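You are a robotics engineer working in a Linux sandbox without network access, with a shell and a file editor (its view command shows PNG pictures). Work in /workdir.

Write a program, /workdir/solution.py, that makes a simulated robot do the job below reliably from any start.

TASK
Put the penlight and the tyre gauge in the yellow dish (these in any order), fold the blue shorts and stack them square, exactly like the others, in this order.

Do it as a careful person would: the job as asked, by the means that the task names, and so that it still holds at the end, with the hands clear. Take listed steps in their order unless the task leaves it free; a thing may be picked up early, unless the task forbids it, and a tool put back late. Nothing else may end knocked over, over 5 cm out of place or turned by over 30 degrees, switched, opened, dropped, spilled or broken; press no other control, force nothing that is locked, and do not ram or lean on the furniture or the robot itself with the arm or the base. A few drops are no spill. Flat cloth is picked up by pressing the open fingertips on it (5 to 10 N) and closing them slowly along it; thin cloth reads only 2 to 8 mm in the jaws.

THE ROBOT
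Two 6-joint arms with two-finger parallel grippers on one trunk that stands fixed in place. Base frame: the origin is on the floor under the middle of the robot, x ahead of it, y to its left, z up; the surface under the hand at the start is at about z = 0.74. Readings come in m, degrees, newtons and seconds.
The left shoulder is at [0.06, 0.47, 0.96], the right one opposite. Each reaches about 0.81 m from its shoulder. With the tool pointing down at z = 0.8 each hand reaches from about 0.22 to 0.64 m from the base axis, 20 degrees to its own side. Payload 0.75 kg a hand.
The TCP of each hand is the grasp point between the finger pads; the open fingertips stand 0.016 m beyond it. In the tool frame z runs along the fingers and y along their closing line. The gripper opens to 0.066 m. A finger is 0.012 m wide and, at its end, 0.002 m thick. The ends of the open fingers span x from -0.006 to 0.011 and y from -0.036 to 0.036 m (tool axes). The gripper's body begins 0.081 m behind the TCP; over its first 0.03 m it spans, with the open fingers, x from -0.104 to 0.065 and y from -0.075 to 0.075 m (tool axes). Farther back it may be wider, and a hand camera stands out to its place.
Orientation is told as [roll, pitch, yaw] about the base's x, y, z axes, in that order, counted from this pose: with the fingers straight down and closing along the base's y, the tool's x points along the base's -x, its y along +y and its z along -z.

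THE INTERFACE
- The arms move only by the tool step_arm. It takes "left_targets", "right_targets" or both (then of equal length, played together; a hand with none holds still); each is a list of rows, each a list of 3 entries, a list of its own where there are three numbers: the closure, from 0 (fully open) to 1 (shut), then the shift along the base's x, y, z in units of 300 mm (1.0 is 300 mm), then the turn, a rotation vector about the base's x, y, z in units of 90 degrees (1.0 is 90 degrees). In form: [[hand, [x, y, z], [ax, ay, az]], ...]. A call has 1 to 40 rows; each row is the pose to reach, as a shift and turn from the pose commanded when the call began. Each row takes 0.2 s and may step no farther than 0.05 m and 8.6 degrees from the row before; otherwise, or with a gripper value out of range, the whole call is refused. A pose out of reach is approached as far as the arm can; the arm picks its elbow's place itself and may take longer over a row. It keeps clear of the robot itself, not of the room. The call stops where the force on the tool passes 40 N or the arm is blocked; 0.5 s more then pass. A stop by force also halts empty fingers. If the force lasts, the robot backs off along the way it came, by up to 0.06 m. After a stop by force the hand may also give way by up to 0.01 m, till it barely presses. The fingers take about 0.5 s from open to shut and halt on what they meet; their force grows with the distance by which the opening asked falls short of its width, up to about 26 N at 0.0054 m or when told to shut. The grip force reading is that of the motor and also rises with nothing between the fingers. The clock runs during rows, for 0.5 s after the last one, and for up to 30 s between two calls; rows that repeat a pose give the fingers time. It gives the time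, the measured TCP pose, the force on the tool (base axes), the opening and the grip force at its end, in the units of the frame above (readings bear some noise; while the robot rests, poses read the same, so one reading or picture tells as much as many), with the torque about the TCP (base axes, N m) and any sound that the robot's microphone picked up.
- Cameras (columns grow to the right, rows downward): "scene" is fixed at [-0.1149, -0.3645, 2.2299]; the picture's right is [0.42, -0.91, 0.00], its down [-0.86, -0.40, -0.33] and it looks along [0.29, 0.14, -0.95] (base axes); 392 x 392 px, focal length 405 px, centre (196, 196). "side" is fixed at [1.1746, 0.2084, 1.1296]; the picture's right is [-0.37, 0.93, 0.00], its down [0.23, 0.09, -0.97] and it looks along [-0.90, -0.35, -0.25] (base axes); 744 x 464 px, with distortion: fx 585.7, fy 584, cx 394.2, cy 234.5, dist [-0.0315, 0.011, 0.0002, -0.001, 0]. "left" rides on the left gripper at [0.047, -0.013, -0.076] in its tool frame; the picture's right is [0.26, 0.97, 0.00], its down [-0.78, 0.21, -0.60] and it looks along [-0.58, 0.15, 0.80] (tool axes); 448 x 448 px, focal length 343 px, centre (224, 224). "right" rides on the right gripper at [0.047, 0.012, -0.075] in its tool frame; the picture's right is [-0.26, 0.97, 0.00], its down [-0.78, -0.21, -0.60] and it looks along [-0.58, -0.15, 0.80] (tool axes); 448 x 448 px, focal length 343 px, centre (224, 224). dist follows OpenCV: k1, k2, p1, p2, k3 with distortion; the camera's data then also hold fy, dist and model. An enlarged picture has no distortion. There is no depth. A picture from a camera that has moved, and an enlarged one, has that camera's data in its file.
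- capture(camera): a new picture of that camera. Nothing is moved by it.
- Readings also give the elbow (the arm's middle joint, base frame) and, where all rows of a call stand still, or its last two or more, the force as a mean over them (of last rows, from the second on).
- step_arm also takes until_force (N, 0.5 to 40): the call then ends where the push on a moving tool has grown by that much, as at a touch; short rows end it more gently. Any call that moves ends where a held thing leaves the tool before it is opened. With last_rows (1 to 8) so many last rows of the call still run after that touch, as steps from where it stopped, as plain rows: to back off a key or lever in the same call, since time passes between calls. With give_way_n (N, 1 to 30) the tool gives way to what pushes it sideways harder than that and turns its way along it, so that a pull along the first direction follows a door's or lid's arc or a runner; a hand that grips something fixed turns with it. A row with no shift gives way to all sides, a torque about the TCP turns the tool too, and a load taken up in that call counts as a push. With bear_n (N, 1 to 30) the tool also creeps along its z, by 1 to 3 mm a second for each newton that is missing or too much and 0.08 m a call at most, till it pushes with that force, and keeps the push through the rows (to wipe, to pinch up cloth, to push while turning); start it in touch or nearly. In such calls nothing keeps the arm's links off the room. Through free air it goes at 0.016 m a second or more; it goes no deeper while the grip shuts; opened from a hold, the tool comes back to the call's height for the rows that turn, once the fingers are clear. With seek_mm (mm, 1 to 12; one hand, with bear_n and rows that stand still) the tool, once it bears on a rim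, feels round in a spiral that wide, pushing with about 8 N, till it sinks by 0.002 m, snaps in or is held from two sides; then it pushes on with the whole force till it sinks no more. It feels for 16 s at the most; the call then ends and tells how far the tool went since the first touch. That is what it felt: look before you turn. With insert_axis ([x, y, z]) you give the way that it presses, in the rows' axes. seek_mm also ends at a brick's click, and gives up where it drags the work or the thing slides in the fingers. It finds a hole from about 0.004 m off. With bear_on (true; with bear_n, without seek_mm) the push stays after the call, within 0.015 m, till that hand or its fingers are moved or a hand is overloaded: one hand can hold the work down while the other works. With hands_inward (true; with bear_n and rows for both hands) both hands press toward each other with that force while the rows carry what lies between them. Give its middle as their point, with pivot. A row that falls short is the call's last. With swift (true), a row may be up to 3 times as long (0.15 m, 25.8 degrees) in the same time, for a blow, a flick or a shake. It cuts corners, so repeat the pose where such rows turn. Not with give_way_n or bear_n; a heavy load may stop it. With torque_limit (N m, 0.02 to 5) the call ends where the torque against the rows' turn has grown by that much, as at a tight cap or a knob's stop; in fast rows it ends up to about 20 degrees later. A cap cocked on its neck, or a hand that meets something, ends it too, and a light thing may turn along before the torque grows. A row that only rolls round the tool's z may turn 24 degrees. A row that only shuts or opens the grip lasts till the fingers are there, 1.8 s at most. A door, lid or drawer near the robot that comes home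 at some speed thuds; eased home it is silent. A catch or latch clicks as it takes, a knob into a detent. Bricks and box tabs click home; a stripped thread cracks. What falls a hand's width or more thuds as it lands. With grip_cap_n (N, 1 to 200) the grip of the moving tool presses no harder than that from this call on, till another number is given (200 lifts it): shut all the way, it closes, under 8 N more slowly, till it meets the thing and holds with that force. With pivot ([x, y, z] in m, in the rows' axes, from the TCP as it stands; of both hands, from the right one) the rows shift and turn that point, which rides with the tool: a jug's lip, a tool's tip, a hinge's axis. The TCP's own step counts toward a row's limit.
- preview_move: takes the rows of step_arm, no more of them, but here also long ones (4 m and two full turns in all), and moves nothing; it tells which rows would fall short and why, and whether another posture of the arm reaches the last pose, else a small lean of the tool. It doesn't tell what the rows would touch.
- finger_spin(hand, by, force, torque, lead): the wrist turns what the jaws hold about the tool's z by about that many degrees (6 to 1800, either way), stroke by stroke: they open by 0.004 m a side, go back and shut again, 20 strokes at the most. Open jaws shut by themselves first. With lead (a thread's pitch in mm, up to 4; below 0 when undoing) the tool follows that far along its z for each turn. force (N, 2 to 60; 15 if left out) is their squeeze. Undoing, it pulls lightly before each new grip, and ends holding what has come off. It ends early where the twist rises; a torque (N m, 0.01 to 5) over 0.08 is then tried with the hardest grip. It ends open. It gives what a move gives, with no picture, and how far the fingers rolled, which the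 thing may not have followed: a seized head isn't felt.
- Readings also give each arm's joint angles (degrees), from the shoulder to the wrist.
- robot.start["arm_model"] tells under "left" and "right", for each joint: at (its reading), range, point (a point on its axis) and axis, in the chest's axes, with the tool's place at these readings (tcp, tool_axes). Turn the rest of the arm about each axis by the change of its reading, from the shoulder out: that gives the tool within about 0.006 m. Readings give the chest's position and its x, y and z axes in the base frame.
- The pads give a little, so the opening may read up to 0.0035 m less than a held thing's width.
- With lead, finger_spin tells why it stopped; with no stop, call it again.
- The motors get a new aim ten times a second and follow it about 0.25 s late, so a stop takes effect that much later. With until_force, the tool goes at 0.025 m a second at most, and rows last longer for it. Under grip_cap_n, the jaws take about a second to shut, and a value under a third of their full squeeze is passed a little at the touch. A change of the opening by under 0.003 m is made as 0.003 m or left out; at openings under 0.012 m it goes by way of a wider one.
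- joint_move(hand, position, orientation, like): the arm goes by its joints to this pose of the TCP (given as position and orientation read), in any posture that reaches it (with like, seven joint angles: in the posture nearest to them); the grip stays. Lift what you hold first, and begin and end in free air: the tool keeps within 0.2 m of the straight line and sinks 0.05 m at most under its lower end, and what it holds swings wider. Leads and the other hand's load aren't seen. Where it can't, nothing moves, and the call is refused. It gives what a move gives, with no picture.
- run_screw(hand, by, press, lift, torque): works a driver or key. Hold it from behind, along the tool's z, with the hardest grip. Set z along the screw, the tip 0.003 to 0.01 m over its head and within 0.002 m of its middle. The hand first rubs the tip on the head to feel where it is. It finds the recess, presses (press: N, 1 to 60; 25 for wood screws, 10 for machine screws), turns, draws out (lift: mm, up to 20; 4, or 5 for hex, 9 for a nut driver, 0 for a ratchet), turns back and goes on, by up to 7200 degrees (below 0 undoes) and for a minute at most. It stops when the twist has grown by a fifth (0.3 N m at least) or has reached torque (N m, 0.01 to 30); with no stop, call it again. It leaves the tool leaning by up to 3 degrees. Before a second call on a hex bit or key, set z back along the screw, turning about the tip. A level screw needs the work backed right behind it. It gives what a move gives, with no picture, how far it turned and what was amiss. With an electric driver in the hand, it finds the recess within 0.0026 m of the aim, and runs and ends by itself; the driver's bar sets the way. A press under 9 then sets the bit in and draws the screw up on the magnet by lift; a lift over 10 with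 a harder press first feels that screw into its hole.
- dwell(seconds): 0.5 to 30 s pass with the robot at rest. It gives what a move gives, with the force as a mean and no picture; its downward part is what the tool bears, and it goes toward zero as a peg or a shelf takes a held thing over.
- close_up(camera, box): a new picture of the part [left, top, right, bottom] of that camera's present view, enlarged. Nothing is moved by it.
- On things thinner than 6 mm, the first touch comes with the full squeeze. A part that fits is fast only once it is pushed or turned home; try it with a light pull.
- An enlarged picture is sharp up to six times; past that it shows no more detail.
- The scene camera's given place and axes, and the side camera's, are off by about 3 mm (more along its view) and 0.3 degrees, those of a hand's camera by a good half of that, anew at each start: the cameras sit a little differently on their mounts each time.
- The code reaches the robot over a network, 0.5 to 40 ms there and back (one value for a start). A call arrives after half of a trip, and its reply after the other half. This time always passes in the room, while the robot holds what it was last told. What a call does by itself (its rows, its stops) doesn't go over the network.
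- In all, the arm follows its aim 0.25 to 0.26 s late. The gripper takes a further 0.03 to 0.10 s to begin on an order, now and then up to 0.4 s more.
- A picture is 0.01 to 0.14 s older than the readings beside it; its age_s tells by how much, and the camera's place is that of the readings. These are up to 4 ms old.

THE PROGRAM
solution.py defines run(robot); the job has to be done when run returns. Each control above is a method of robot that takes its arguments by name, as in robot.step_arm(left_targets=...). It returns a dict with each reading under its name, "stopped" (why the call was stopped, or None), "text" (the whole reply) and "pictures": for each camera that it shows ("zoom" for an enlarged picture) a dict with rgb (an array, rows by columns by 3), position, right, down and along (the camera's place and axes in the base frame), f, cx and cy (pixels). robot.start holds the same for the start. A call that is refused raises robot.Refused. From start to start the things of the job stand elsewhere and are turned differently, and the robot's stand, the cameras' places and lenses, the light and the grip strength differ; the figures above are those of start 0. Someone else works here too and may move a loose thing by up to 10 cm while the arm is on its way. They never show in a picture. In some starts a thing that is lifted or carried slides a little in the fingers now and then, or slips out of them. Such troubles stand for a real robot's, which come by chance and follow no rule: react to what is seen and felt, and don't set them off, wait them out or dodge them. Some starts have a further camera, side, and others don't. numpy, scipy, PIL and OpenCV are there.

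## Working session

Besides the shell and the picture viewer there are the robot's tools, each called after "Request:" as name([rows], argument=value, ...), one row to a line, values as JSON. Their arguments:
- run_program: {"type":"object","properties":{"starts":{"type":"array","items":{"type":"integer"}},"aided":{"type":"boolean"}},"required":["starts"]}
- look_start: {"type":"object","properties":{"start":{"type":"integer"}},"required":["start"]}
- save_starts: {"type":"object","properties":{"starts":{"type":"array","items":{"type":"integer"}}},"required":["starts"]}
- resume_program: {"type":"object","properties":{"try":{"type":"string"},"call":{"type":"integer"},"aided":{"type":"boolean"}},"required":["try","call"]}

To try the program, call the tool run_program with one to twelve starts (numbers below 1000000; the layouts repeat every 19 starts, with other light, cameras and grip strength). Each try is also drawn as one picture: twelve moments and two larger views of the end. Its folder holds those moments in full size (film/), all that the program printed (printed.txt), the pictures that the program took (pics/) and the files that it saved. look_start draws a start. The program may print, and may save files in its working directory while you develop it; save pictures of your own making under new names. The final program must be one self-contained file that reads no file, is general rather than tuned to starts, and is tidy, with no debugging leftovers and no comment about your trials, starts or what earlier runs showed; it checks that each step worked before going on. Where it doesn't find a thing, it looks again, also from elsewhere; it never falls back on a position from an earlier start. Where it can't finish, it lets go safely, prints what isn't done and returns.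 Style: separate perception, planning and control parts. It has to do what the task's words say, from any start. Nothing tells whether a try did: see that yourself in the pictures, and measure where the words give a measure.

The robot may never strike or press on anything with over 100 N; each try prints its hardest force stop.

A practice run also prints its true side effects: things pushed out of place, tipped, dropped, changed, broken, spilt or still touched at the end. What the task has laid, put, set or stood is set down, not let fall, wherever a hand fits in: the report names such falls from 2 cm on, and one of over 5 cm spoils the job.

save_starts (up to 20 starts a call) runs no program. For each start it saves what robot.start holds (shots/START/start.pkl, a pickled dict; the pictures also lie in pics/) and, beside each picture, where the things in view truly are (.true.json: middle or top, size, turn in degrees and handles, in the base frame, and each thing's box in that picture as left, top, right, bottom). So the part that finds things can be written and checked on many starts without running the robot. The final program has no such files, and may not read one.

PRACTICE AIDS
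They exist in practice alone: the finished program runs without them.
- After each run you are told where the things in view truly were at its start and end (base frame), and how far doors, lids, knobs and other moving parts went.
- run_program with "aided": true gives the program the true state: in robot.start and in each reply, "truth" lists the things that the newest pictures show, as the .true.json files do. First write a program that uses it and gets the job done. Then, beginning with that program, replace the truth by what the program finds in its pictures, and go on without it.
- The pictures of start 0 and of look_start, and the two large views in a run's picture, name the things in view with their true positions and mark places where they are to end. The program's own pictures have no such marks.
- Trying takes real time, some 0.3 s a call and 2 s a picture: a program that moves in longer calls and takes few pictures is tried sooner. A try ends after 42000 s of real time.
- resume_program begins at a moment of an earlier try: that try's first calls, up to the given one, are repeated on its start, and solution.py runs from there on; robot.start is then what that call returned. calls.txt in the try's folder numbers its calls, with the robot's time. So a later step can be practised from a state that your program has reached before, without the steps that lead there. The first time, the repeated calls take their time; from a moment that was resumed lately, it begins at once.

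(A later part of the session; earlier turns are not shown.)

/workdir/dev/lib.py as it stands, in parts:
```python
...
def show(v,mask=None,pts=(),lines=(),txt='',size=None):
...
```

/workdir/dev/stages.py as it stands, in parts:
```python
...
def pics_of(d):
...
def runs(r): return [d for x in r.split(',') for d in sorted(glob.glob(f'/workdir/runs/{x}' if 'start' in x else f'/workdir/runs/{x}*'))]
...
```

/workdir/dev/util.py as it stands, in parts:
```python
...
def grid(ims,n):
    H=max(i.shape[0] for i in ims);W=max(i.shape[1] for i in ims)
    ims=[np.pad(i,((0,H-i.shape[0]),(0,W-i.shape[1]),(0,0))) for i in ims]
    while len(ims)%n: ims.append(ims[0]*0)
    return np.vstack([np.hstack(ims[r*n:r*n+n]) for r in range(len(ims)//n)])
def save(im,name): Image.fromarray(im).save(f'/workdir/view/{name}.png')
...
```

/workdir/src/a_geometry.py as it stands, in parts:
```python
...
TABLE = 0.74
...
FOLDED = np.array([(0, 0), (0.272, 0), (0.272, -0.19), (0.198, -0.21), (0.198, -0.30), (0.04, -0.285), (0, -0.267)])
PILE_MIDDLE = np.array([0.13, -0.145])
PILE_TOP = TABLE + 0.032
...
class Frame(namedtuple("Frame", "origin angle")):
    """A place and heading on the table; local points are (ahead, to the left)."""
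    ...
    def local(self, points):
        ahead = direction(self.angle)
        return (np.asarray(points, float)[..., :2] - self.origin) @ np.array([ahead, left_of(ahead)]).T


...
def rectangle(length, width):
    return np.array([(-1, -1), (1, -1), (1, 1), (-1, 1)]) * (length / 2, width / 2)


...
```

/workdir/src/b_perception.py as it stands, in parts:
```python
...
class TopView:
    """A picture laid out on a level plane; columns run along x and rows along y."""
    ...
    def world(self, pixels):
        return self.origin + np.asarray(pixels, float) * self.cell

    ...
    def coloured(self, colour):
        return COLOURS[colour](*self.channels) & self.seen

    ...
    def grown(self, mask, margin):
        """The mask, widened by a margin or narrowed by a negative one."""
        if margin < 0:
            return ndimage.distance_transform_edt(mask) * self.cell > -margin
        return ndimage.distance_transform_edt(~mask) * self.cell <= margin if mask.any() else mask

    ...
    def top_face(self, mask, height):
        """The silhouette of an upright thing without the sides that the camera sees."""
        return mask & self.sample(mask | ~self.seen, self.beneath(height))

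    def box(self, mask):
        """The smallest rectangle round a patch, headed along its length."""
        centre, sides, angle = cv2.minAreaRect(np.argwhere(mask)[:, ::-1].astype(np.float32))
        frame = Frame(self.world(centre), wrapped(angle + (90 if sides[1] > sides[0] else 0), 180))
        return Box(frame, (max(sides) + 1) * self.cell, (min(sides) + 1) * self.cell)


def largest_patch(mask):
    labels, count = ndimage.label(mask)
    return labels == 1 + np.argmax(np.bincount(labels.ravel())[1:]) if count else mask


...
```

```bash
cd /workdir; cat src/d_things.py; cat dev/e19.py dev/dbg.py dev/ids.py dev/wrap.py; cat dev/t_evid1.py
```

```text
# ----------------------------------------------------------------------------
# The job: finding things, and the rigid ones
# ----------------------------------------------------------------------------

class Workplace:
    """The robot at the table, and where things were last seen."""

    def __init__(self, robot):
        self.arms = Arms(robot)
        self.hands = Hands(self.arms)
        self.arms.park()
        self.cameras = Cameras(robot, self.arms)
        self.survey = self.cameras.overview()
        self.top, self.warmth = table_patch(self.survey)
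        xs, ys = self.survey.points[self.top].T
        near = np.percentile(xs, 0.2) + 0.005
        self.table = Table(near, left=np.percentile(ys, 99.8), right=np.percentile(ys, 0.2), front=max(near + 0.025, 0.26))
        self.last_seen = {}
        self.tray = None
        self.pile = None

    def on_table(self, view):
        return self.survey.sample(self.top, view.behind(self.survey.z))

    def look_for(self, name):
        """Finds a small thing, first where it was last and then all over the table."""
        patch = largest_patch(self.survey.coloured(LOOKS[name].colour) & self.top)
        hint = self.last_seen.get(name, self.survey.points[patch].mean(axis=0) if patch.any() else None)
        tiles = [(self.table.near + x, self.table.left - y) for x in (0.2, 0.55) for y in (0.3, 0.7, 1.1)]
        looks = [(self.look_from_above, hint, 0.16), (self.look_by_hand, hint, 0.2)] if hint is not None else []
        looks += [(look, tile, 0.3) for look in (self.look_from_above, self.look_by_hand) for tile in tiles]
        for look, centre, half in looks:
            box = look(name, centre, half)
            if box:
                self.last_seen[name] = box.frame.origin
                return box
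        raise Setback(f"the {name} is not to be seen")

    def look_from_above(self, name, centre, half):
        self.arms.park()
        view = self.cameras.top_view(centre, half, TABLE + LOOKS[name].height)
        return find_thing(view, name, self.on_table(view))

    def look_by_hand(self, name, centre, half):
        view = self.view_by_hand(centre, half, TABLE + LOOKS[name].height)
        return find_thing(view, name, self.on_table(view))

    def view_by_hand(self, centre, half, z):
        hand = "left" if centre[1] > 0 else "right"
        position = at((np.clip(centre[0], 0.28, 0.42), centre[1]), TABLE + 0.12 + half)
        self.arms.park([other for other in HANDS if other != hand])
        self.arms.travel({hand: Goal(position, tool_axes(0.0, 18.0, 180.0), 0.0)})
        return self.cameras.hand_view(hand, centre, half, z, half / 150)

    def look_at_tray(self):
        """Finds the tray: where it is expected, or else as the largest grey patch on the left."""
        self.arms.park()
        for search in (self.tray is None, True):
            if search:
                view = self.cameras.overview()
                grey = view.grown(self.top & view.seen & (view.warmth() < 0.6 * self.warmth), -0.04)
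                grey = largest_patch(grey & (view.points[..., 1] > self.table.left - 0.6))
                if not grey.any():
                    continue
            centre = view.points[grey].mean(axis=0) if search else self.tray.frame.origin
            view = self.cameras.top_view(centre, 0.27, TABLE + TRAY_HEIGHT)
            box = find_tray(view, self.warmth, self.on_table(view), self.tray)
            if box:
                self.tray = box
                return box
        raise Setback("the tray is not to be seen")

    def look_at_pile(self, expected=None):
        """Finds the pile: where it is expected, or else as the largest blue patch that is not in the tray."""
        self.arms.park()
        expected = expected or self.pile
        if expected:
            centre = expected.world(PILE_MIDDLE)
        else:
            view = self.cameras.overview()
            patch = largest_patch(view.coloured("blue") & self.top & ~view.within(self.tray.frame.origin, 0.22))
            if view.area(patch) < 0.02:
                raise Setback("the pile is not to be seen")
            centre = view.points[patch].mean(axis=0)
        view = self.cameras.top_view(centre, 0.27, PILE_TOP)
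        mask = largest_patch(view.coloured("blue") & view.grown(self.on_table(view), 0.06) & view.within(centre, 0.26))
        face = view.top_face(mask, PILE_TOP - TABLE - 0.01)
        angle = expected.angle if expected else 0.0
        frame, misfit = fit_garment(view, face, FOLDED, (angle - 20, angle, angle + 20))
        if misfit > 0.02:
            raise Setback("the pile is not to be seen")
        self.pile, self.pile_view, self.pile_mask = frame, view, mask
        return frame

    def ground(self, point):
        return PILE_TOP if self.pile_view.sample(self.pile_mask, point) else TABLE

    def beside_pile(self, view):
        """What shows of the shorts in a scene view; against the pile they do not."""
        pile = self.pile_view.sample(self.pile_view.grown(self.pile_mask, 0.004), view.behind(self.pile_view.z))
        return view.coloured("blue") & ~pile

    def look_at_shorts(self, centre, half=0.33, z=TABLE + 0.01, cell=0.002):
        self.arms.park()
        view = self.cameras.top_view(centre, half, z, cell)
        cloth = largest_patch(self.beside_pile(view) & view.grown(self.on_table(view), 0.01))
        if view.area(cloth) < 0.01:
            raise Setback("the shorts are not where they should be")
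        return view, cloth

    def find_shorts(self):
        """The middle of the shorts, wherever they lie on the table."""
        self.arms.park()
        for _ in range(2):
            view = self.cameras.overview()
            cloth = largest_patch(view.grown(self.beside_pile(view) & self.top, -0.01))
            if view.area(cloth) > 0.004:
                return view.points[cloth].mean(axis=0)
        raise Setback("the shorts are not to be seen")


class Tidier:
    """Puts the small things in the dish and shifts the tray."""

    CARRY_HEIGHT = TABLE + 0.045

    def __init__(self, workplace):
        self.workplace = workplace
        self.arms, self.hands, self.cameras = workplace.arms, workplace.hands, workplace.cameras

    def put_in_dish(self, name, other):
        """Works on until the thing is seen in the dish; the left hand passes on what the right cannot reach."""
        for _ in range(8):
            thing, dish, neighbour = map(self.workplace.look_for, (name, "dish", other))
            if lies_in(thing, dish):
                return
            hand = picking_hand(thing)
            if thing.frame.origin[0] < PLATFORM_EDGE + 0.055:
                self.hands.push(hand, *raking(thing.frame.origin), tips_first=False)
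            elif self.pick_up(hand, name, thing.frame):
                relay = relay_place(self.workplace.table, self.workplace.tray, neighbour)
                if hand == "left":
                    self.set_down(hand, relay)
                else:
                    self.lay_in(dish, place_in_dish(dish, neighbour), relay)
            self.workplace.last_seen[name] = self.arms.position(hand)[:2]
        raise Setback(f"the {name} does not get into the dish")

    def pick_up(self, hand, name, frame):
        ground = self.workplace.ground(frame.origin)
        for _ in range(3):
            self.hands.hover({hand: Pinch(at(frame.origin, ground), frame.angle + 90, 0.052, 45)}, height=0.06, setback=0.025)
            seen = find_thing(self.cameras.hand_view(hand, frame.origin, 0.16, ground + LOOKS[name].height), name)
            if seen is None:
                return False
            moved = distance(seen.frame.origin, frame.origin) > 0.022 or abs(wrapped(seen.frame.angle - frame.angle, 180)) > 12
            frame = seen.frame
            if not moved:
                break
        if not moved and self.hands.lower(hand, at(frame.origin, ground)) < 0.012:
            self.hands.shut([hand])
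            if self.hands.holds_thing(hand):
                self.arms.shift({hand: 0.05 * UP}, step=0.025)
                if self.hands.holds_thing(hand):
                    return True
        self.hands.let_go(hand)
        return False

    def carry(self, hand, frame):
        """Carries the held thing low over the table to a place, and tells whether it is still held."""
        arms = self.arms
        point = at(frame.origin, self.CARRY_HEIGHT)
        axes = arms.orient({hand: point}, {hand:
                                         pinch_options(hand, point, frame.angle + 90, 0, tilt=tilt_of(arms.axes(hand)))})[hand]
        goal = Goal(point - FINGERTIP * axes[:, 2], axes)
        points = way_past(self.workplace.tray, arms.aim[hand].position, goal.position)
        poses = poses_along(hand, arms.aim[hand], goal, points, goal.position[2] + 0.005)
        if arms.move(*({hand: pose} for pose in poses)) and self.hands.holds_thing(hand):
            return True
        if self.hands.holds_thing(hand):
            self.hands.lower(hand, at(arms.position(hand), TABLE + 0.004))
        self.hands.let_go(hand)
        return False

    def set_down(self, hand, frame):
        if self.carry(hand, frame):
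            self.hands.lower(hand, at(frame.origin, TABLE + 0.003))
            self.hands.let_go(hand, 0.025)

    def lay_in(self, dish, offset, relay):
        """Lays the held thing in the dish, or back on the table if the dish has gone."""
        for _ in range(3):
            if not self.carry("right", Frame(dish.frame.world(offset), dish.frame.angle)):
                return
            view = self.cameras.hand_view("right", dish.frame.origin, 0.15, TABLE + LOOKS["dish"].height, 0.0015, True)
            frame = refind_dish(view, dish)
            if frame is None:
                break
            along, across = dish.frame.local(frame.origin)
            if abs(along) < 0.045 and abs(across) < 0.02:
                self.hands.lower("right", at(dish.frame.world(offset + (0, across)), TABLE + 0.009))
                return self.hands.let_go("right")
            dish = dish._replace(frame=frame)
        self.set_down("right", relay)

    def slide_tray(self, goal):
        """Slides the tray to a place by one of its walls."""
        arms, hands = self.arms, self.hands
        for attempt in range(5):
            tray = self.workplace.look_at_tray()
            if distance(tray.frame.origin, goal.origin) < 0.02 + 0.005 * attempt and abs(tray.frame.angle - goal.angle) < 18:
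                return
            hold, line = tray_hold(tray, goal)
            wall = at(tray.frame.world(hold), TABLE + TRAY_HEIGHT - 0.018)
            hands.hover({"left": Pinch(wall, tray.frame.angle + line, 0.036 + 0.007 * attempt, 0)}, height=0.06)
            if hands.lower("left", wall) < 0.01:
                hands.shut(["left"])
                if arms.opening("left") > 0.0008:
                    hands.slide("left", at(goal.world(hold) - wall[:2], 0.003), goal.angle - tray.frame.angle)
                    self.workplace.tray = tray._replace(frame=goal)
            hands.let_go("left", 0.025)
        raise Setback("the tray does not slide to its place")

    def slide_pile(self, goal, tolerance):
        """Drags the pile to a place with a fingertip."""
        dish = self.workplace.look_for("dish")
        for _ in range(6):
            if pile_offset(self.workplace.pile, goal) < tolerance:
                return
            self.hands.drag("right", [at(point, PILE_TOP) for point in plan_drag(self.workplace.pile, goal, dish)])
            self.workplace.look_at_pile(goal)
        raise Setback("the pile does not slide to its place")

    def push_stack(self, goal):
        """Pushes the pile by its sides, which leaves what lies on top alone, and learns where they touch the fingers."""
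        workplace, dish, play = self.workplace, self.workplace.look_for("dish"), {}
        for _ in range(16):
            push = plan_push(workplace.pile, goal, dish)
            if push is None or pile_offset(workplace.pile, goal) < 0.01:
                break
            end = push.start + (push.length + play.get(push.side, -0.008)) * push.way
            reached = self.hands.push(push.hand, at(push.start - PUSH_RUN_UP * push.way, PUSH_HEIGHT), at(end, PUSH_HEIGHT))
            pile = workplace.look_at_pile(Frame(workplace.pile.origin + push.length * push.way, workplace.pile.angle))
            moved = (pile.world(push.hold) - push.start) @ push.way
            play[push.side] = np.clip((reached[:2] - push.start) @ push.way - moved, -0.02, 0.02)
        if distance(workplace.pile.world(PILE_MIDDLE), goal.world(PILE_MIDDLE)) > 0.035 or abs(workplace.pile.angle - goal.angle) > 20:
            raise Setback("the pile does not get back to its place")
spy_on('tip_near','inner_hem_corners','far_edge','measure_strip','cross_fold','measure_pack','plan_drag','plan_push','likeliest_waist_end','stacking_place')
def mark(cls,name,before=None,after=None):
    f=getattr(cls,name)
    def w(s,*a,**k):
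        if before: log('STAGE',before)
        v=f(s,*a,**k)
        if after: log('STAGE',after)
        return v
    setattr(cls,name,w)
mark(Job,'fold_and_stack','room'); mark(Folder,'take_corner','corner'); mark(Folder,'spread_waistband',None,'hung'); mark(Folder,'take_waist_middle',None,'line')
mark(Folder,'halve',None,'halved'); mark(Folder,'check_pack','packed'); mark(Folder,'lay_on_pile','fetched','stacked'); mark(Job,'return_pile','push','pushed')
mark(Folder,'take_off_pile','off'); mark(Folder,'put_down','down'); mark(Job,'check_dish','end')
_att=Job.attempt
def attempt(s,step):
    v=_att(s,step)
    if v: log('SETBACK',v)
    return v
Job.attempt=attempt
_lo=Folder.look_at_overhang
def lo(s):
    p=_lo(s); log('   = overhang',round(float(overhang(p)),3),len(p),*((p.min(0),p.max(0)) if len(p) else ()))
    if 'side' in s.arms.robot.start['pictures']: s.cameras.picture('side')
    return p
Folder.look_at_overhang=lo
_lp=Workplace.look_at_pile
def lp(s,*a):
    v=_lp(s,*a); log('   = pile',_show(v)); return v
Workplace.look_at_pile=lp
main=run

import time,pickle
np.set_printoptions(precision=3,suppress=True,linewidth=200)
LOG=open('log.txt','w',buffering=1); T0=time.time()
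def log(*a): print(*a,file=LOG)
class Spy:
    "robot wrapper that keeps the truth"
    def __init__(s,r): s._r=r; s.start=r.start; s.Refused=r.Refused; s.truth={}; s.keep(r.start); s.n=0; s.last=None
    def keep(s,r):
        for t in sorted(r.get('truth') or [],key=lambda t:t.get('centre',[0,0,0])[2]): s.truth[t['name']]=t
    def __getattr__(s,n):
        def f(**k):
            r=getattr(s._r,n)(**k); s.n+=1
            if n in('capture','close_up'):
                s.keep(r); t=next((t for t in r.get('truth') or [] if t['name']=='blue shorts'),None)
                log(f'#{s.n} {n} {k.get("camera")}',*(('cloth',np.array(t['own_corners']).round(3).tolist(),'neck',t['neck'],'open',t['lies_open'],'top',t['top_z']) if t and k.get('camera') in('scene',) and t['own_corners']!=s.last else ())); s.last=t['own_corners'] if t and k.get('camera')=='scene' else s.last
            return r
        return f
    def cloth(s):
        t=s.truth['blue shorts']; return (*np.array(t['own_corners']),np.array(t['neck']))
_play=Arms._play
def play(s,rows,options):
    import sys
    ok=_play(s,rows,options); f=sys._getframe(1); names=[]
    while f and len(names)<2:
        if f.f_code.co_name not in('<genexpr>','move','shift','carry','set_closure','play','travel','settle'): names.append(f.f_code.co_name)
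        f=f.f_back
    o=f"#{s.robot.n} [{s.readings['clock']:.1f} rt{time.time()-T0:.0f}] {'<'.join(names)}"
    for h in rows[0]: o+=f" | {h[0]} {s.position(h)} e{np.round((s.position(h)-rows[-1][h].position)*1000).astype(int)} F{np.round(s.force(h)).astype(int)} o{s.opening(h)} g{s.grip_force(h):.0f} y{yaw_of(s.axes(h)):.0f} t{np.degrees(np.arccos(min(1,-s.axes(h)[2,2]))):.0f}"
    log(o)
    if not ok:
        for h in rows[0]: log('    joints',h,s.readings.get(h+'_joint angles') or s.readings.get(h+'_joint_angles'))
    for l in s.readings['text'].split('\n'):
        if not l.startswith(('clock','left_','right_','chest','left joints','right joints','stops so far')): log('    >>',l.replace('out of reach, approached as far as the arm can','OOR')[:130])
    return ok
Arms._play=play
def cover(p,P,r=0.04):
    v=TopView(p,P,r,P[2]); return v.coloured('blue')[np.linalg.norm(v.points-P[:2],axis=-1)<r].mean()

def _show(v):
    if isinstance(v,Box): return f'Box({_show(v.frame)} {v.length:.3f}x{v.width:.3f})'
    if isinstance(v,Frame): return f'F({np.asarray(v.origin)} {v.angle:.1f})'
    if isinstance(v,tuple): return '('+', '.join(map(_show,v))+')'
    if isinstance(v,float): return f'{v:.3f}'
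    if isinstance(v,np.ndarray) and v.size>12: return 'arr'
    if isinstance(v,np.ndarray): return str(v.round(3).tolist())
    return str(v)
def spy_on(*names):
    for n in names:
        def w(*a,_f=globals()[n],_n=n,**k):
            v=_f(*a,**k); log('   =',_n,*[x for x in a if isinstance(x,str)],_show(v)); return v
        globals()[n]=w
spy_on('find_thing','refind_dish','find_tray')
IDS={405.3: 0, 307.9: 1, 344.2: 2, 273.0: 3, 291.2: 4, 346.9: 5, 303.9: 6, 283.8: 7, 267.1: 8, 300.0: 9, 302.7: 10, 312.3: 11, 274.3: 12, 330.0: 13, 273.8: 14, 272.1: 15, 279.9: 16, 412.6: 17, 278.9: 18}

def run(robot):
    import traceback
    try: main(Spy(robot))
    except Exception as e:
        log(traceback.format_exc()); print('ERR',repr(e)[:100])
exec(open('/workdir/dev/stages.py').read().split("if __name__")[0])
import pickle
def evidence(view, tip):
    """How clearly a row of stitches and, behind it, a dark seam run along an edge that starts at this corner."""
    cloth, shade = view.coloured("blue"), np.log(view.rgb[..., :2].sum(axis=-1) + 10)
    grid, best = np.stack(np.meshgrid(np.arange(0.01, 0.046, 0.002), np.arange(-0.008, 0.06, 0.001)), -1), 0.0
    for side in (1, -1):
        for turn in range(0, 100, 4):
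            points = Frame(tip.point, heading(tip.inward) - side * turn).world(grid * (1, side))
            inside = view.sample(cloth, points).mean(axis=1) > 0.5
            edge = np.argmax(inside)
            if 0 < edge < 17 and inside[edge:].all():
                profile = ndimage.gaussian_filter1d(view.sample(shade, points).mean(axis=1), 0.8)[edge:]
                light = profile - np.maximum(np.roll(profile, 4), np.roll(profile, -4))
                dark = np.minimum(np.roll(profile, 6), np.roll(profile, -6)) - profile
                best = max(best, *(min(dark[seam] / 3, light[seam - 25:seam - 17].max(), light[seam - 8:seam - 3].max() + 0.005)
                                   for seam in range(28, 44)))
    return best
for lo,hi in((1100,9999),(700,1100)):
    O=[o for o in pickle.load(open('/workdir/dev/tips.pkl','rb')) if lo<o['f']<hi]
    for o in O:
        t=Tip(*o['tip']); v=TopView(pic(o['file']),t.point,0.09,TABLE+0.008,0.001)
        o['e']=evidence(v,t); o['v']=v; o['w']=o['dist'][2:].min()<0.03; o['seen']=v.seen.mean()
    O=[o for o in O if o['seen']>0.9]
    O.sort(key=lambda o:-o['e'])
    print(len(O),''.join('W' if o['w'] else 'h' if o['dist'][:2].min()<0.03 else '.' for o in O))
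    print([round(float(o['e']),3) for o in O[::len(O)//15]])
    if lo==1100: sel=[o for o in O if o['w']][-14:]+[o for o in O if not o['w']][:7]
    else: sel+=[o for o in O if not o['w']][:7]
save(grid([show(o['v'],pts=[o['tip'][0]],txt=f"{'W' if o['w'] else '-'} {o['e']:.3f} {o['run'][-3:]} {o['n']}",size=200) for o in sel],7),'a')
```

```bash
cd /workdir; cat dev/ft19.py; cat dev/t_push.py
```

```text
exec(open('/workdir/dev/fake.py').read())
import pickle; PILES=pickle.load(open('/workdir/dev/piles.pkl','rb'))
TR={2:(.665,.421,-2),4:(.6,.48,8),8:(.64,.48,0),13:(.645,.47,-6)}
for i in (map(int,sys.argv[1:]) if sys.argv[1:] else range(19)):
    f=Fake(i); r=Spy(f); log('=====',i); T=truth(i); w=Workplace(r); dish=Box(Frame(np.array(T['yellow dish inside']['top'][:2]),90.),.15,.104)
    t=T.get('grey laundry tray'); t=(*t['centre'][:2],t['yaw']) if t else TR[i]; tray=Box(Frame(np.array(t[:2]),t[2]),.3,.23); g=tray_aside(w.table,tray)
    w.tray=home=tray; w.pile=Frame(*PILES[i]); a=w.arms; Td=Tidier(w); w.look_for=lambda n:dish
    def las(*x,**k): a.park(); return None,None
    w.look_at_shorts=las
    seq=iter([tray,tray._replace(frame=g)]); w.look_at_tray=lambda:next(seq); tray=tray._replace(frame=g)
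    def lp(goal): a.park(); w.pile=goal
    w.look_at_pile=lp; tip_near=lambda v,p:Tip(p,None,1); line=folding_line(dish); pa=pile_aside(w.table,w.pile,dish,line); E=[]
    def go(name,fn):
        log('STAGE',name)
        try: return fn()
        except Exception as ex:
            import traceback; E.append(name+':'+repr(ex)+str([l.name for l in traceback.extract_tb(ex.__traceback__)][2:5]))
    go('room',lambda:(Td.slide_tray(g),Td.slide_pile(pa,0.03))); F=Folder(w,line)
    go('corner',lambda:F.pinch_tip('left',Tip(tray.frame.world((-0.05,0.105)),np.array([0,-1.]),1),0.747,0.026,t[2]+90,10))
    F.second_corner=lambda:Tip(a.position('left')[:2]+(0.115,-0.075),direction(160),1); w.hands.stretch=lambda l,p=0:{0.38:0.335,0.45:0.41,0.26:0.205}.get(l)
    go('spread',F.spread_waistband); sp=w.hands.span; w.hands.span=lambda:0.33; go('flat',F.lay_flat); w.hands.span=sp
    inner_hem_corners=lambda v,c,g:np.array([(F.front+.015,line-.008),(F.front+.015,line+.008)])
    class V:
        def coloured(s,c): return None
    w.cameras.hand_view=lambda *x,**k:V()
    far_edge=lambda v,c:Frame(np.array([0.56,line]),0.)
    go('halve',F.halve)
    x0=max(F.near+0.035,0.275)-0.03
    measure_strip=lambda v,c:(Frame(np.array([x0,0.235]),-90.),0.); strip_edge=lambda v,c,s,al,side:0. if side<0 else 0.245+0.1*(al-0.16)
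    def cp(aside,hold):
        a.park(); fr=Frame(aside.world((0.105,-0.02)),aside.angle); return Box(fr,.28,.305),hold[:2]+(-0.012,0)
    F.check_pack=cp
    x=go('across',lambda:F.fold_across(stacking_place(w.table,dish))); go('fetch',lambda:Td.slide_pile(stacking_place(w.table,dish),0.02))
    if x: go('stack',lambda:F.lay_on_pile(*x))
    a.park(); go('square',lambda:w.hands.drag('right',[at(w.pile.world(p),PILE_TOP+.012) for p in ((.13,-.145),(.15,-.13))]))
    def nf(): a.park(); raise Setback('x')
    w.find_shorts=nf
    go('off',F.take_off_pile); go('down',F.put_down); a.park()
    go('rpinch',lambda:F.pinch_tip('right',Tip(np.array([.45,-.15]),np.array([0,1.]),1),0.744,0.017,55,40)); go('rdown',F.put_down); a.park()
    seq=iter([tray,home]); go('tray',lambda:Td.slide_tray(home.frame)); a.park()
    go('rake',lambda:w.hands.push('right',*raking(np.array([0.225,-0.3])),tips_first=False)); a.park()
    go('rakel',lambda:w.hands.push('left',*raking(np.array([0.225,0.1])),tips_first=False)); a.park()
    print(i,round(f.t),np.array(w.table).round(2),g.origin.round(2),stacking_place(w.table,dish),round(line,2),(pa.origin-PILES[i][0]).round(2),E,flush=True)
exec(open('/workdir/dev/lib.py').read())
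import pickle,time,multiprocessing as mp; PILES=pickle.load(open('/workdir/dev/piles.pkl','rb'))
if len(sys.argv)>2: exec(open(sys.argv[2]).read())
def inside_depth(f,dish):
    "how deep the pile's outline is in the dish, and the way out"
    p=dish.frame.local(f.world(along_outline(FOLDED,0.01))); d=np.array([dish.length,dish.width])/2-np.abs(p); k=np.argmax(d.min(1)); ax=np.argmin(d[k])
    v=np.zeros(2); v[ax]=-np.sign(p[k,ax])*max(d[k].min(),0); return dish.frame.world(v)-dish.frame.origin
def trial(a):
    i,seed=a; rng=np.random.default_rng(100*seed+i)
    T=truth(i); d=np.array(T['yellow dish inside']['top'][:2]); dish=Box(Frame(d,90.),.15,.104); near=d[0]-0.085
    f=stacking_place(Table(near,0,0,0),dish); f=Frame(f.origin+rng.normal(0,0.008,2),f.angle+rng.normal(0,2)); home=Frame(*PILES[i]); o=''; t0=time.time()
    c=np.array([0.145,-0.14])+rng.normal(0,0.011,2); g=rng.uniform(0.095,0.135); play={}; bias={s:rng.normal(0.006,0.008) for s in(0,90,-90,180)}; tdish=dish
    for k in range(MAXP):
        seen=Frame(f.origin+rng.normal(0,0.002,2),f.angle+rng.normal(0,0.7))
        p=plan_push(seen,home,dish)
        if p is None: break
        hold=p.hold+rng.normal(0,0.007)*direction(p.side+90); L=max(p.length+rng.normal(0,0.005)+bias.pop(p.side,0),0); way=p.way+rng.normal(0,0.04)*left_of(p.way)
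        for _ in range(15):
            arm=f.world(hold)-f.world(c); st=way*L/15; P=f.world(hold)+st
            ang=f.angle+np.degrees((arm[0]*st[1]-arm[1]*st[0])/(g*g+arm@arm)); f=Frame(Frame(P,ang).world(-hold),ang)
            tdish=tdish._replace(frame=Frame(tdish.frame.origin+inside_depth(f,tdish),90.))
        o+=f" {p.hand[0]}{'>' if p.side==-90 else '^' if p.side==0 else 'v' if p.side==180 else '<'}{p.length*100:.0f}"
    return i,k,distance(f.world(PILE_MIDDLE),home.world(PILE_MIDDLE)),f.angle-home.angle,distance(tdish.frame.origin,d),o,(time.time()-t0)/(k+1)
MAXP=globals().get('MAXP',16)
with mp.Pool(4) as P: R=P.map(trial,[(i,s) for i in range(19) for s in range(int(sys.argv[1]))])
for i in range(19):
    r=[x for x in R if x[0]==i]; w=max(r,key=lambda x:max(x[2],x[4])); print(i,'n',[x[1] for x in r],'gap',[int(1000*x[2]) for x in r],'ang',[int(x[3]) for x in r],'dish',[int(1000*x[4]) for x in r],w[5][:60])
A=np.array([x[1:5] for x in R]); print('mean n',A[:,0].mean().round(1),'bad',((A[:,1]>0.04)|(abs(A[:,2])>25)|(A[:,3]>0.035)).sum(),'of',len(A),'t',np.mean([x[6] for x in R]).round(2))
```

```bash
cd /workdir; cat dev/t_stk.py dev/ed.py dev/stages.py; cat dev/lib.py; ls runs 2>/dev/null | tail -14; grep -l "STAGE stacked" */*/log.txt 2>/dev/null | head -30
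```

```text
exec(open('/workdir/dev/stages.py').read().split("if __name__")[0])
import ast
ims=[]; S=int(sys.argv[2])
for d in runs(sys.argv[1]):
    P=pics_of(d); Z=[q for q in P if q['stage']=='stacked' and q['cam']=='zoom']
    if not Z: continue
    a=[q for q in P if q['cam']=='zoom' and q['n']<Z[0]['n'] and '= pile' in q['next']][-1]
    m=re.search(r'F\(\[(.*?)\] (\S+)\)',a['next']); F=Frame(np.array([float(x) for x in m[1].split()]),float(m[2])); c=F.world(PILE_MIDDLE)
    for q in ([Z[0],Z[-1]] if len(Z)>1 else Z):
        v=TopView(pic(q['file']),c,0.24,PILE_TOP+0.012,0.001); m=re.search(r'cloth (\[\[.*\]\]) neck (\[.*?\])',q['line'])
        ims.append(show(v,pts=[*np.array(ast.literal_eval(m[1])),np.array(ast.literal_eval(m[2]))] if m else (),lines=[F.world(FOLDED)],txt=f"{d.split('start')[1]} #{q['n']}",size=S))
    if len(sys.argv)>4:
      for q in [q for q in P if q['stage']=='stacked' and q['cam']=='side'][:1]:
        p=pic(q['file']); u=project(p,at(c,PILE_TOP))[0].astype(int); x0=int(np.clip(u[0]-150,0,p['rgb'].shape[1]-300)); y0=int(np.clip(u[1]-150,0,p['rgb'].shape[0]-300)); ims.append(cv2.resize(p['rgb'][y0:y0+300,x0:x0+300],(S,S)))
save(grid(ims,int(sys.argv[3])),'a')
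def sub(path,a,b,cnt=1):
    path='/workdir/src/'+path; s=open(path).read(); assert a in s,(path,a[:60]); open(path,'w').write(s.replace(a,b) if cnt==0 else s.replace(a,b,cnt))
def between(path,a,b,new):
    path='/workdir/src/'+path; s=open(path).read(); i=s.index(a); j=s.index(b,i+1) if b else len(s); open(path,'w').write(s[:i]+new+s[j:])
# stages.py RUN size stage... : top views of the scene zooms that belong to given stages, one row per start
exec(open('/workdir/dev/lib.py').read())
def pics_of(d):
    "(call number, camera, file) for each picture that the program took"
    L=open(d+'/log.txt').read().split('\n'); fs=[f for f in sorted(glob.glob(d+'/pics/*.png')) if not os.path.basename(f).startswith('000')]
    out=[]; stage='start'; last=''
    for i,l in enumerate(L):
        if l.startswith('STAGE'): stage=l.split()[1]
        m=re.match(r'#(\d+) (capture|close_up) (\w+)',l)
        if m: out.append(dict(n=int(m[1]),cam='zoom' if m[2]=='close_up' else m[3],stage=stage,file=fs[len(out)],after=last,next=L[i+1],line=l))
        m=re.match(r'#\d+ \[[^\]]*\] (\S+)',l)
        if m: last=m[1]
    return out
def runs(r): return [d for x in r.split(',') for d in sorted(glob.glob(f'/workdir/runs/{x}' if 'start' in x else f'/workdir/runs/{x}*'))]
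def zoom_view(p,half=None,z=TABLE+0.005,cell=0.002):
    c=p['position']+(lambda d:d*(z-p['position'][2])/d[2])(p['along']+(p['rgb'].shape[1]/2-p['cx'])/p['f']*p['right']+(p['rgb'].shape[0]/2-p['cy'])/p['f']*p['down'])
    return TopView(p,c[:2],half or 0.33,z,cell)
if __name__=='__main__':
    S=int(sys.argv[2]); ncol=int(sys.argv[3]); ims=[]
    for d in runs(sys.argv[1]):
        P=pics_of(d); row=[]
        for spec in sys.argv[4:]:
            st,cam,k=spec.split(':'); sel=[q for q in P if q['stage']==st and q['cam']==cam]
            try: q=sel[int(k)]
            except IndexError: row.append(np.zeros((S,S,3),np.uint8)); continue
            p=pic(q['file']); t=f"{d.split('start')[1]} {st} #{q['n']}"
            if cam=='zoom': row.append(show(zoom_view(p),txt=t,size=S))
            else:
                i=cv2.resize(p['rgb'],(S,S),interpolation=cv2.INTER_AREA); i=np.clip(i*(245/max(np.percentile(i,98),120)),0,255).astype(np.uint8); cv2.putText(i,t,(2,12),0,0.42,(255,0,0),1); row.append(i)
        if any(r.any() for r in row): ims+=row
    save(grid(ims,ncol),'a')
import sys,glob,os,json,re; sys.path.insert(0,'/workdir/dev')
from util import load,truth,grid,save,pic
for _f in ['a_geometry','a_plans']+sorted(os.path.basename(x)[:-3] for x in glob.glob('/workdir/src/b_*.py')): exec(open(f'/workdir/src/{_f}.py').read())
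np.set_printoptions(precision=3,suppress=True,linewidth=200)
def show(v,mask=None,pts=(),lines=(),txt='',size=None):
    "top view drawn with +x up, +y left"
    im=np.clip(v.rgb*(240/max(np.percentile(v.rgb,98),100)),0,255).astype(np.uint8)*v.seen[...,None].astype(np.uint8)
    if mask is not None: im[mask^ndimage.binary_erosion(mask)]=(255,255,0)
    im=np.ascontiguousarray(im.transpose(1,0,2)[::-1,::-1]); n=len(im); k=(size or n)/n
    if size: im=cv2.resize(im,(size,size),interpolation=cv2.INTER_AREA if k<1 else cv2.INTER_LINEAR)
    px=lambda p:tuple(int(round(k*(n-0.5-c))) for c in v.pixels(p)[::-1])
    C=[(255,0,0),(0,255,0),(255,0,255),(0,255,255),(255,128,0),(255,255,255)]
    for j,p in enumerate(pts):
        if p is not None:
            for q in np.atleast_2d(p): cv2.circle(im,px(q),3,C[j%6],1)
    for j,l in enumerate(lines): cv2.polylines(im,[np.array([px(p) for p in l])],True,C[j%6],1)
    cv2.putText(im,txt,(2,12),0,0.42,(255,0,0),1); return im
029_start96
030_start97
031_start114
031_start115
031_start116
031_start117
031_start118
031_start119
031_start122
031_start123
031_start125
031_start127
031_start130
031_start132
runs/024_start58/log.txt
runs/024_start68/log.txt
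runs/024_start75/log.txt
runs/025_start76/log.txt
runs/025_start77/log.txt
runs/025_start80/log.txt
runs/025_start81/log.txt
runs/025_start83/log.txt
runs/025_start84/log.txt
runs/025_start89/log.txt
runs/025_start94/log.txt
runs/028_start102/log.txt
runs/028_start104/log.txt
runs/028_start105/log.txt
runs/028_start96/log.txt
runs/028_start97/log.txt
runs/031_start123/log.txt
```

```bash
cd /workdir; cat > dev/t_union.py <<'EOF'
exec(open('/workdir/dev/stages.py').read().split("if __name__")[0])
import ast
ims=[]; S=int(sys.argv[2])
for d in runs(sys.argv[1]):
    P=pics_of(d); Z=[q for q in P if q['stage']=='stacked' and q['cam']=='zoom']
    if not Z: continue
    a=[q for q in P if q['cam']=='zoom' and q['n']<Z[0]['n'] and '= pile' in q['next']]
    if not a: continue
    a=a[-1]
    m=re.search(r'F\(\[(.*?)\] (\S+)\)',a['next']); F=Frame(np.array([float(x) for x in m[1].split()]),float(m[2])); c=F.world(PILE_MIDDLE)
    o=[]
    for q,z in((a,PILE_TOP),(Z[0],PILE_TOP+0.006)):
        v=TopView(pic(q['file']),c,0.27,z,0.0015)
        cloth=v.grown(largest_patch(v.grown(v.coloured('blue'),-0.004)),0.004); face=v.top_face(cloth,PILE_TOP-TABLE-0.01)
        b=v.box(face); L=F.local(v.points[face]); o.append(f"{b.length:.3f}x{b.width:.3f} lo{L.min(0)} hi{L.max(0)}")
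    print(d[-12:],*o)
    m=re.search(r'cloth (\[\[.*\]\]) neck (\[.*?\])',q['line'])
    ims.append(show(v,face,pts=[*np.array(ast.literal_eval(m[1])),np.array(ast.literal_eval(m[2]))] if m else (),lines=[F.world(FOLDED),b.frame.world(rectangle(b.length,b.width))],txt=f"{d.split('start')[1]} #{q['n']}",size=S))
save(grid(ims,int(sys.argv[3])),'a')
EOF
python3 dev/t_union.py 028,029,030,031_start123 380 3
```

```text
028_start102 0.308x0.284 lo[-0.002 -0.304] hi[0.281 0.006] 0.344x0.323 lo[-0.07  -0.314] hi[0.276 0.013]
028_start104 0.306x0.274 lo[ 0.    -0.302] hi[0.274 0.005] 0.372x0.318 lo[-0.041 -0.322] hi[0.304 0.044]
028_start105 0.306x0.286 lo[-0.004 -0.303] hi[0.281 0.004] 0.316x0.308 lo[-0.033 -0.309] hi[0.283 0.011]
/028_start96 0.308x0.282 lo[-0.002 -0.304] hi[0.279 0.004] 0.310x0.290 lo[-0.015 -0.303] hi[0.279 0.008]
/028_start97 0.306x0.280 lo[-0.001 -0.302] hi[0.278 0.003] 0.337x0.331 lo[-0.061 -0.324] hi[0.278 0.004]
031_start123 0.306x0.281 lo[-0.001 -0.303] hi[0.278 0.002] 0.329x0.315 lo[-0.029 -0.312] hi[0.299 0.001]
```

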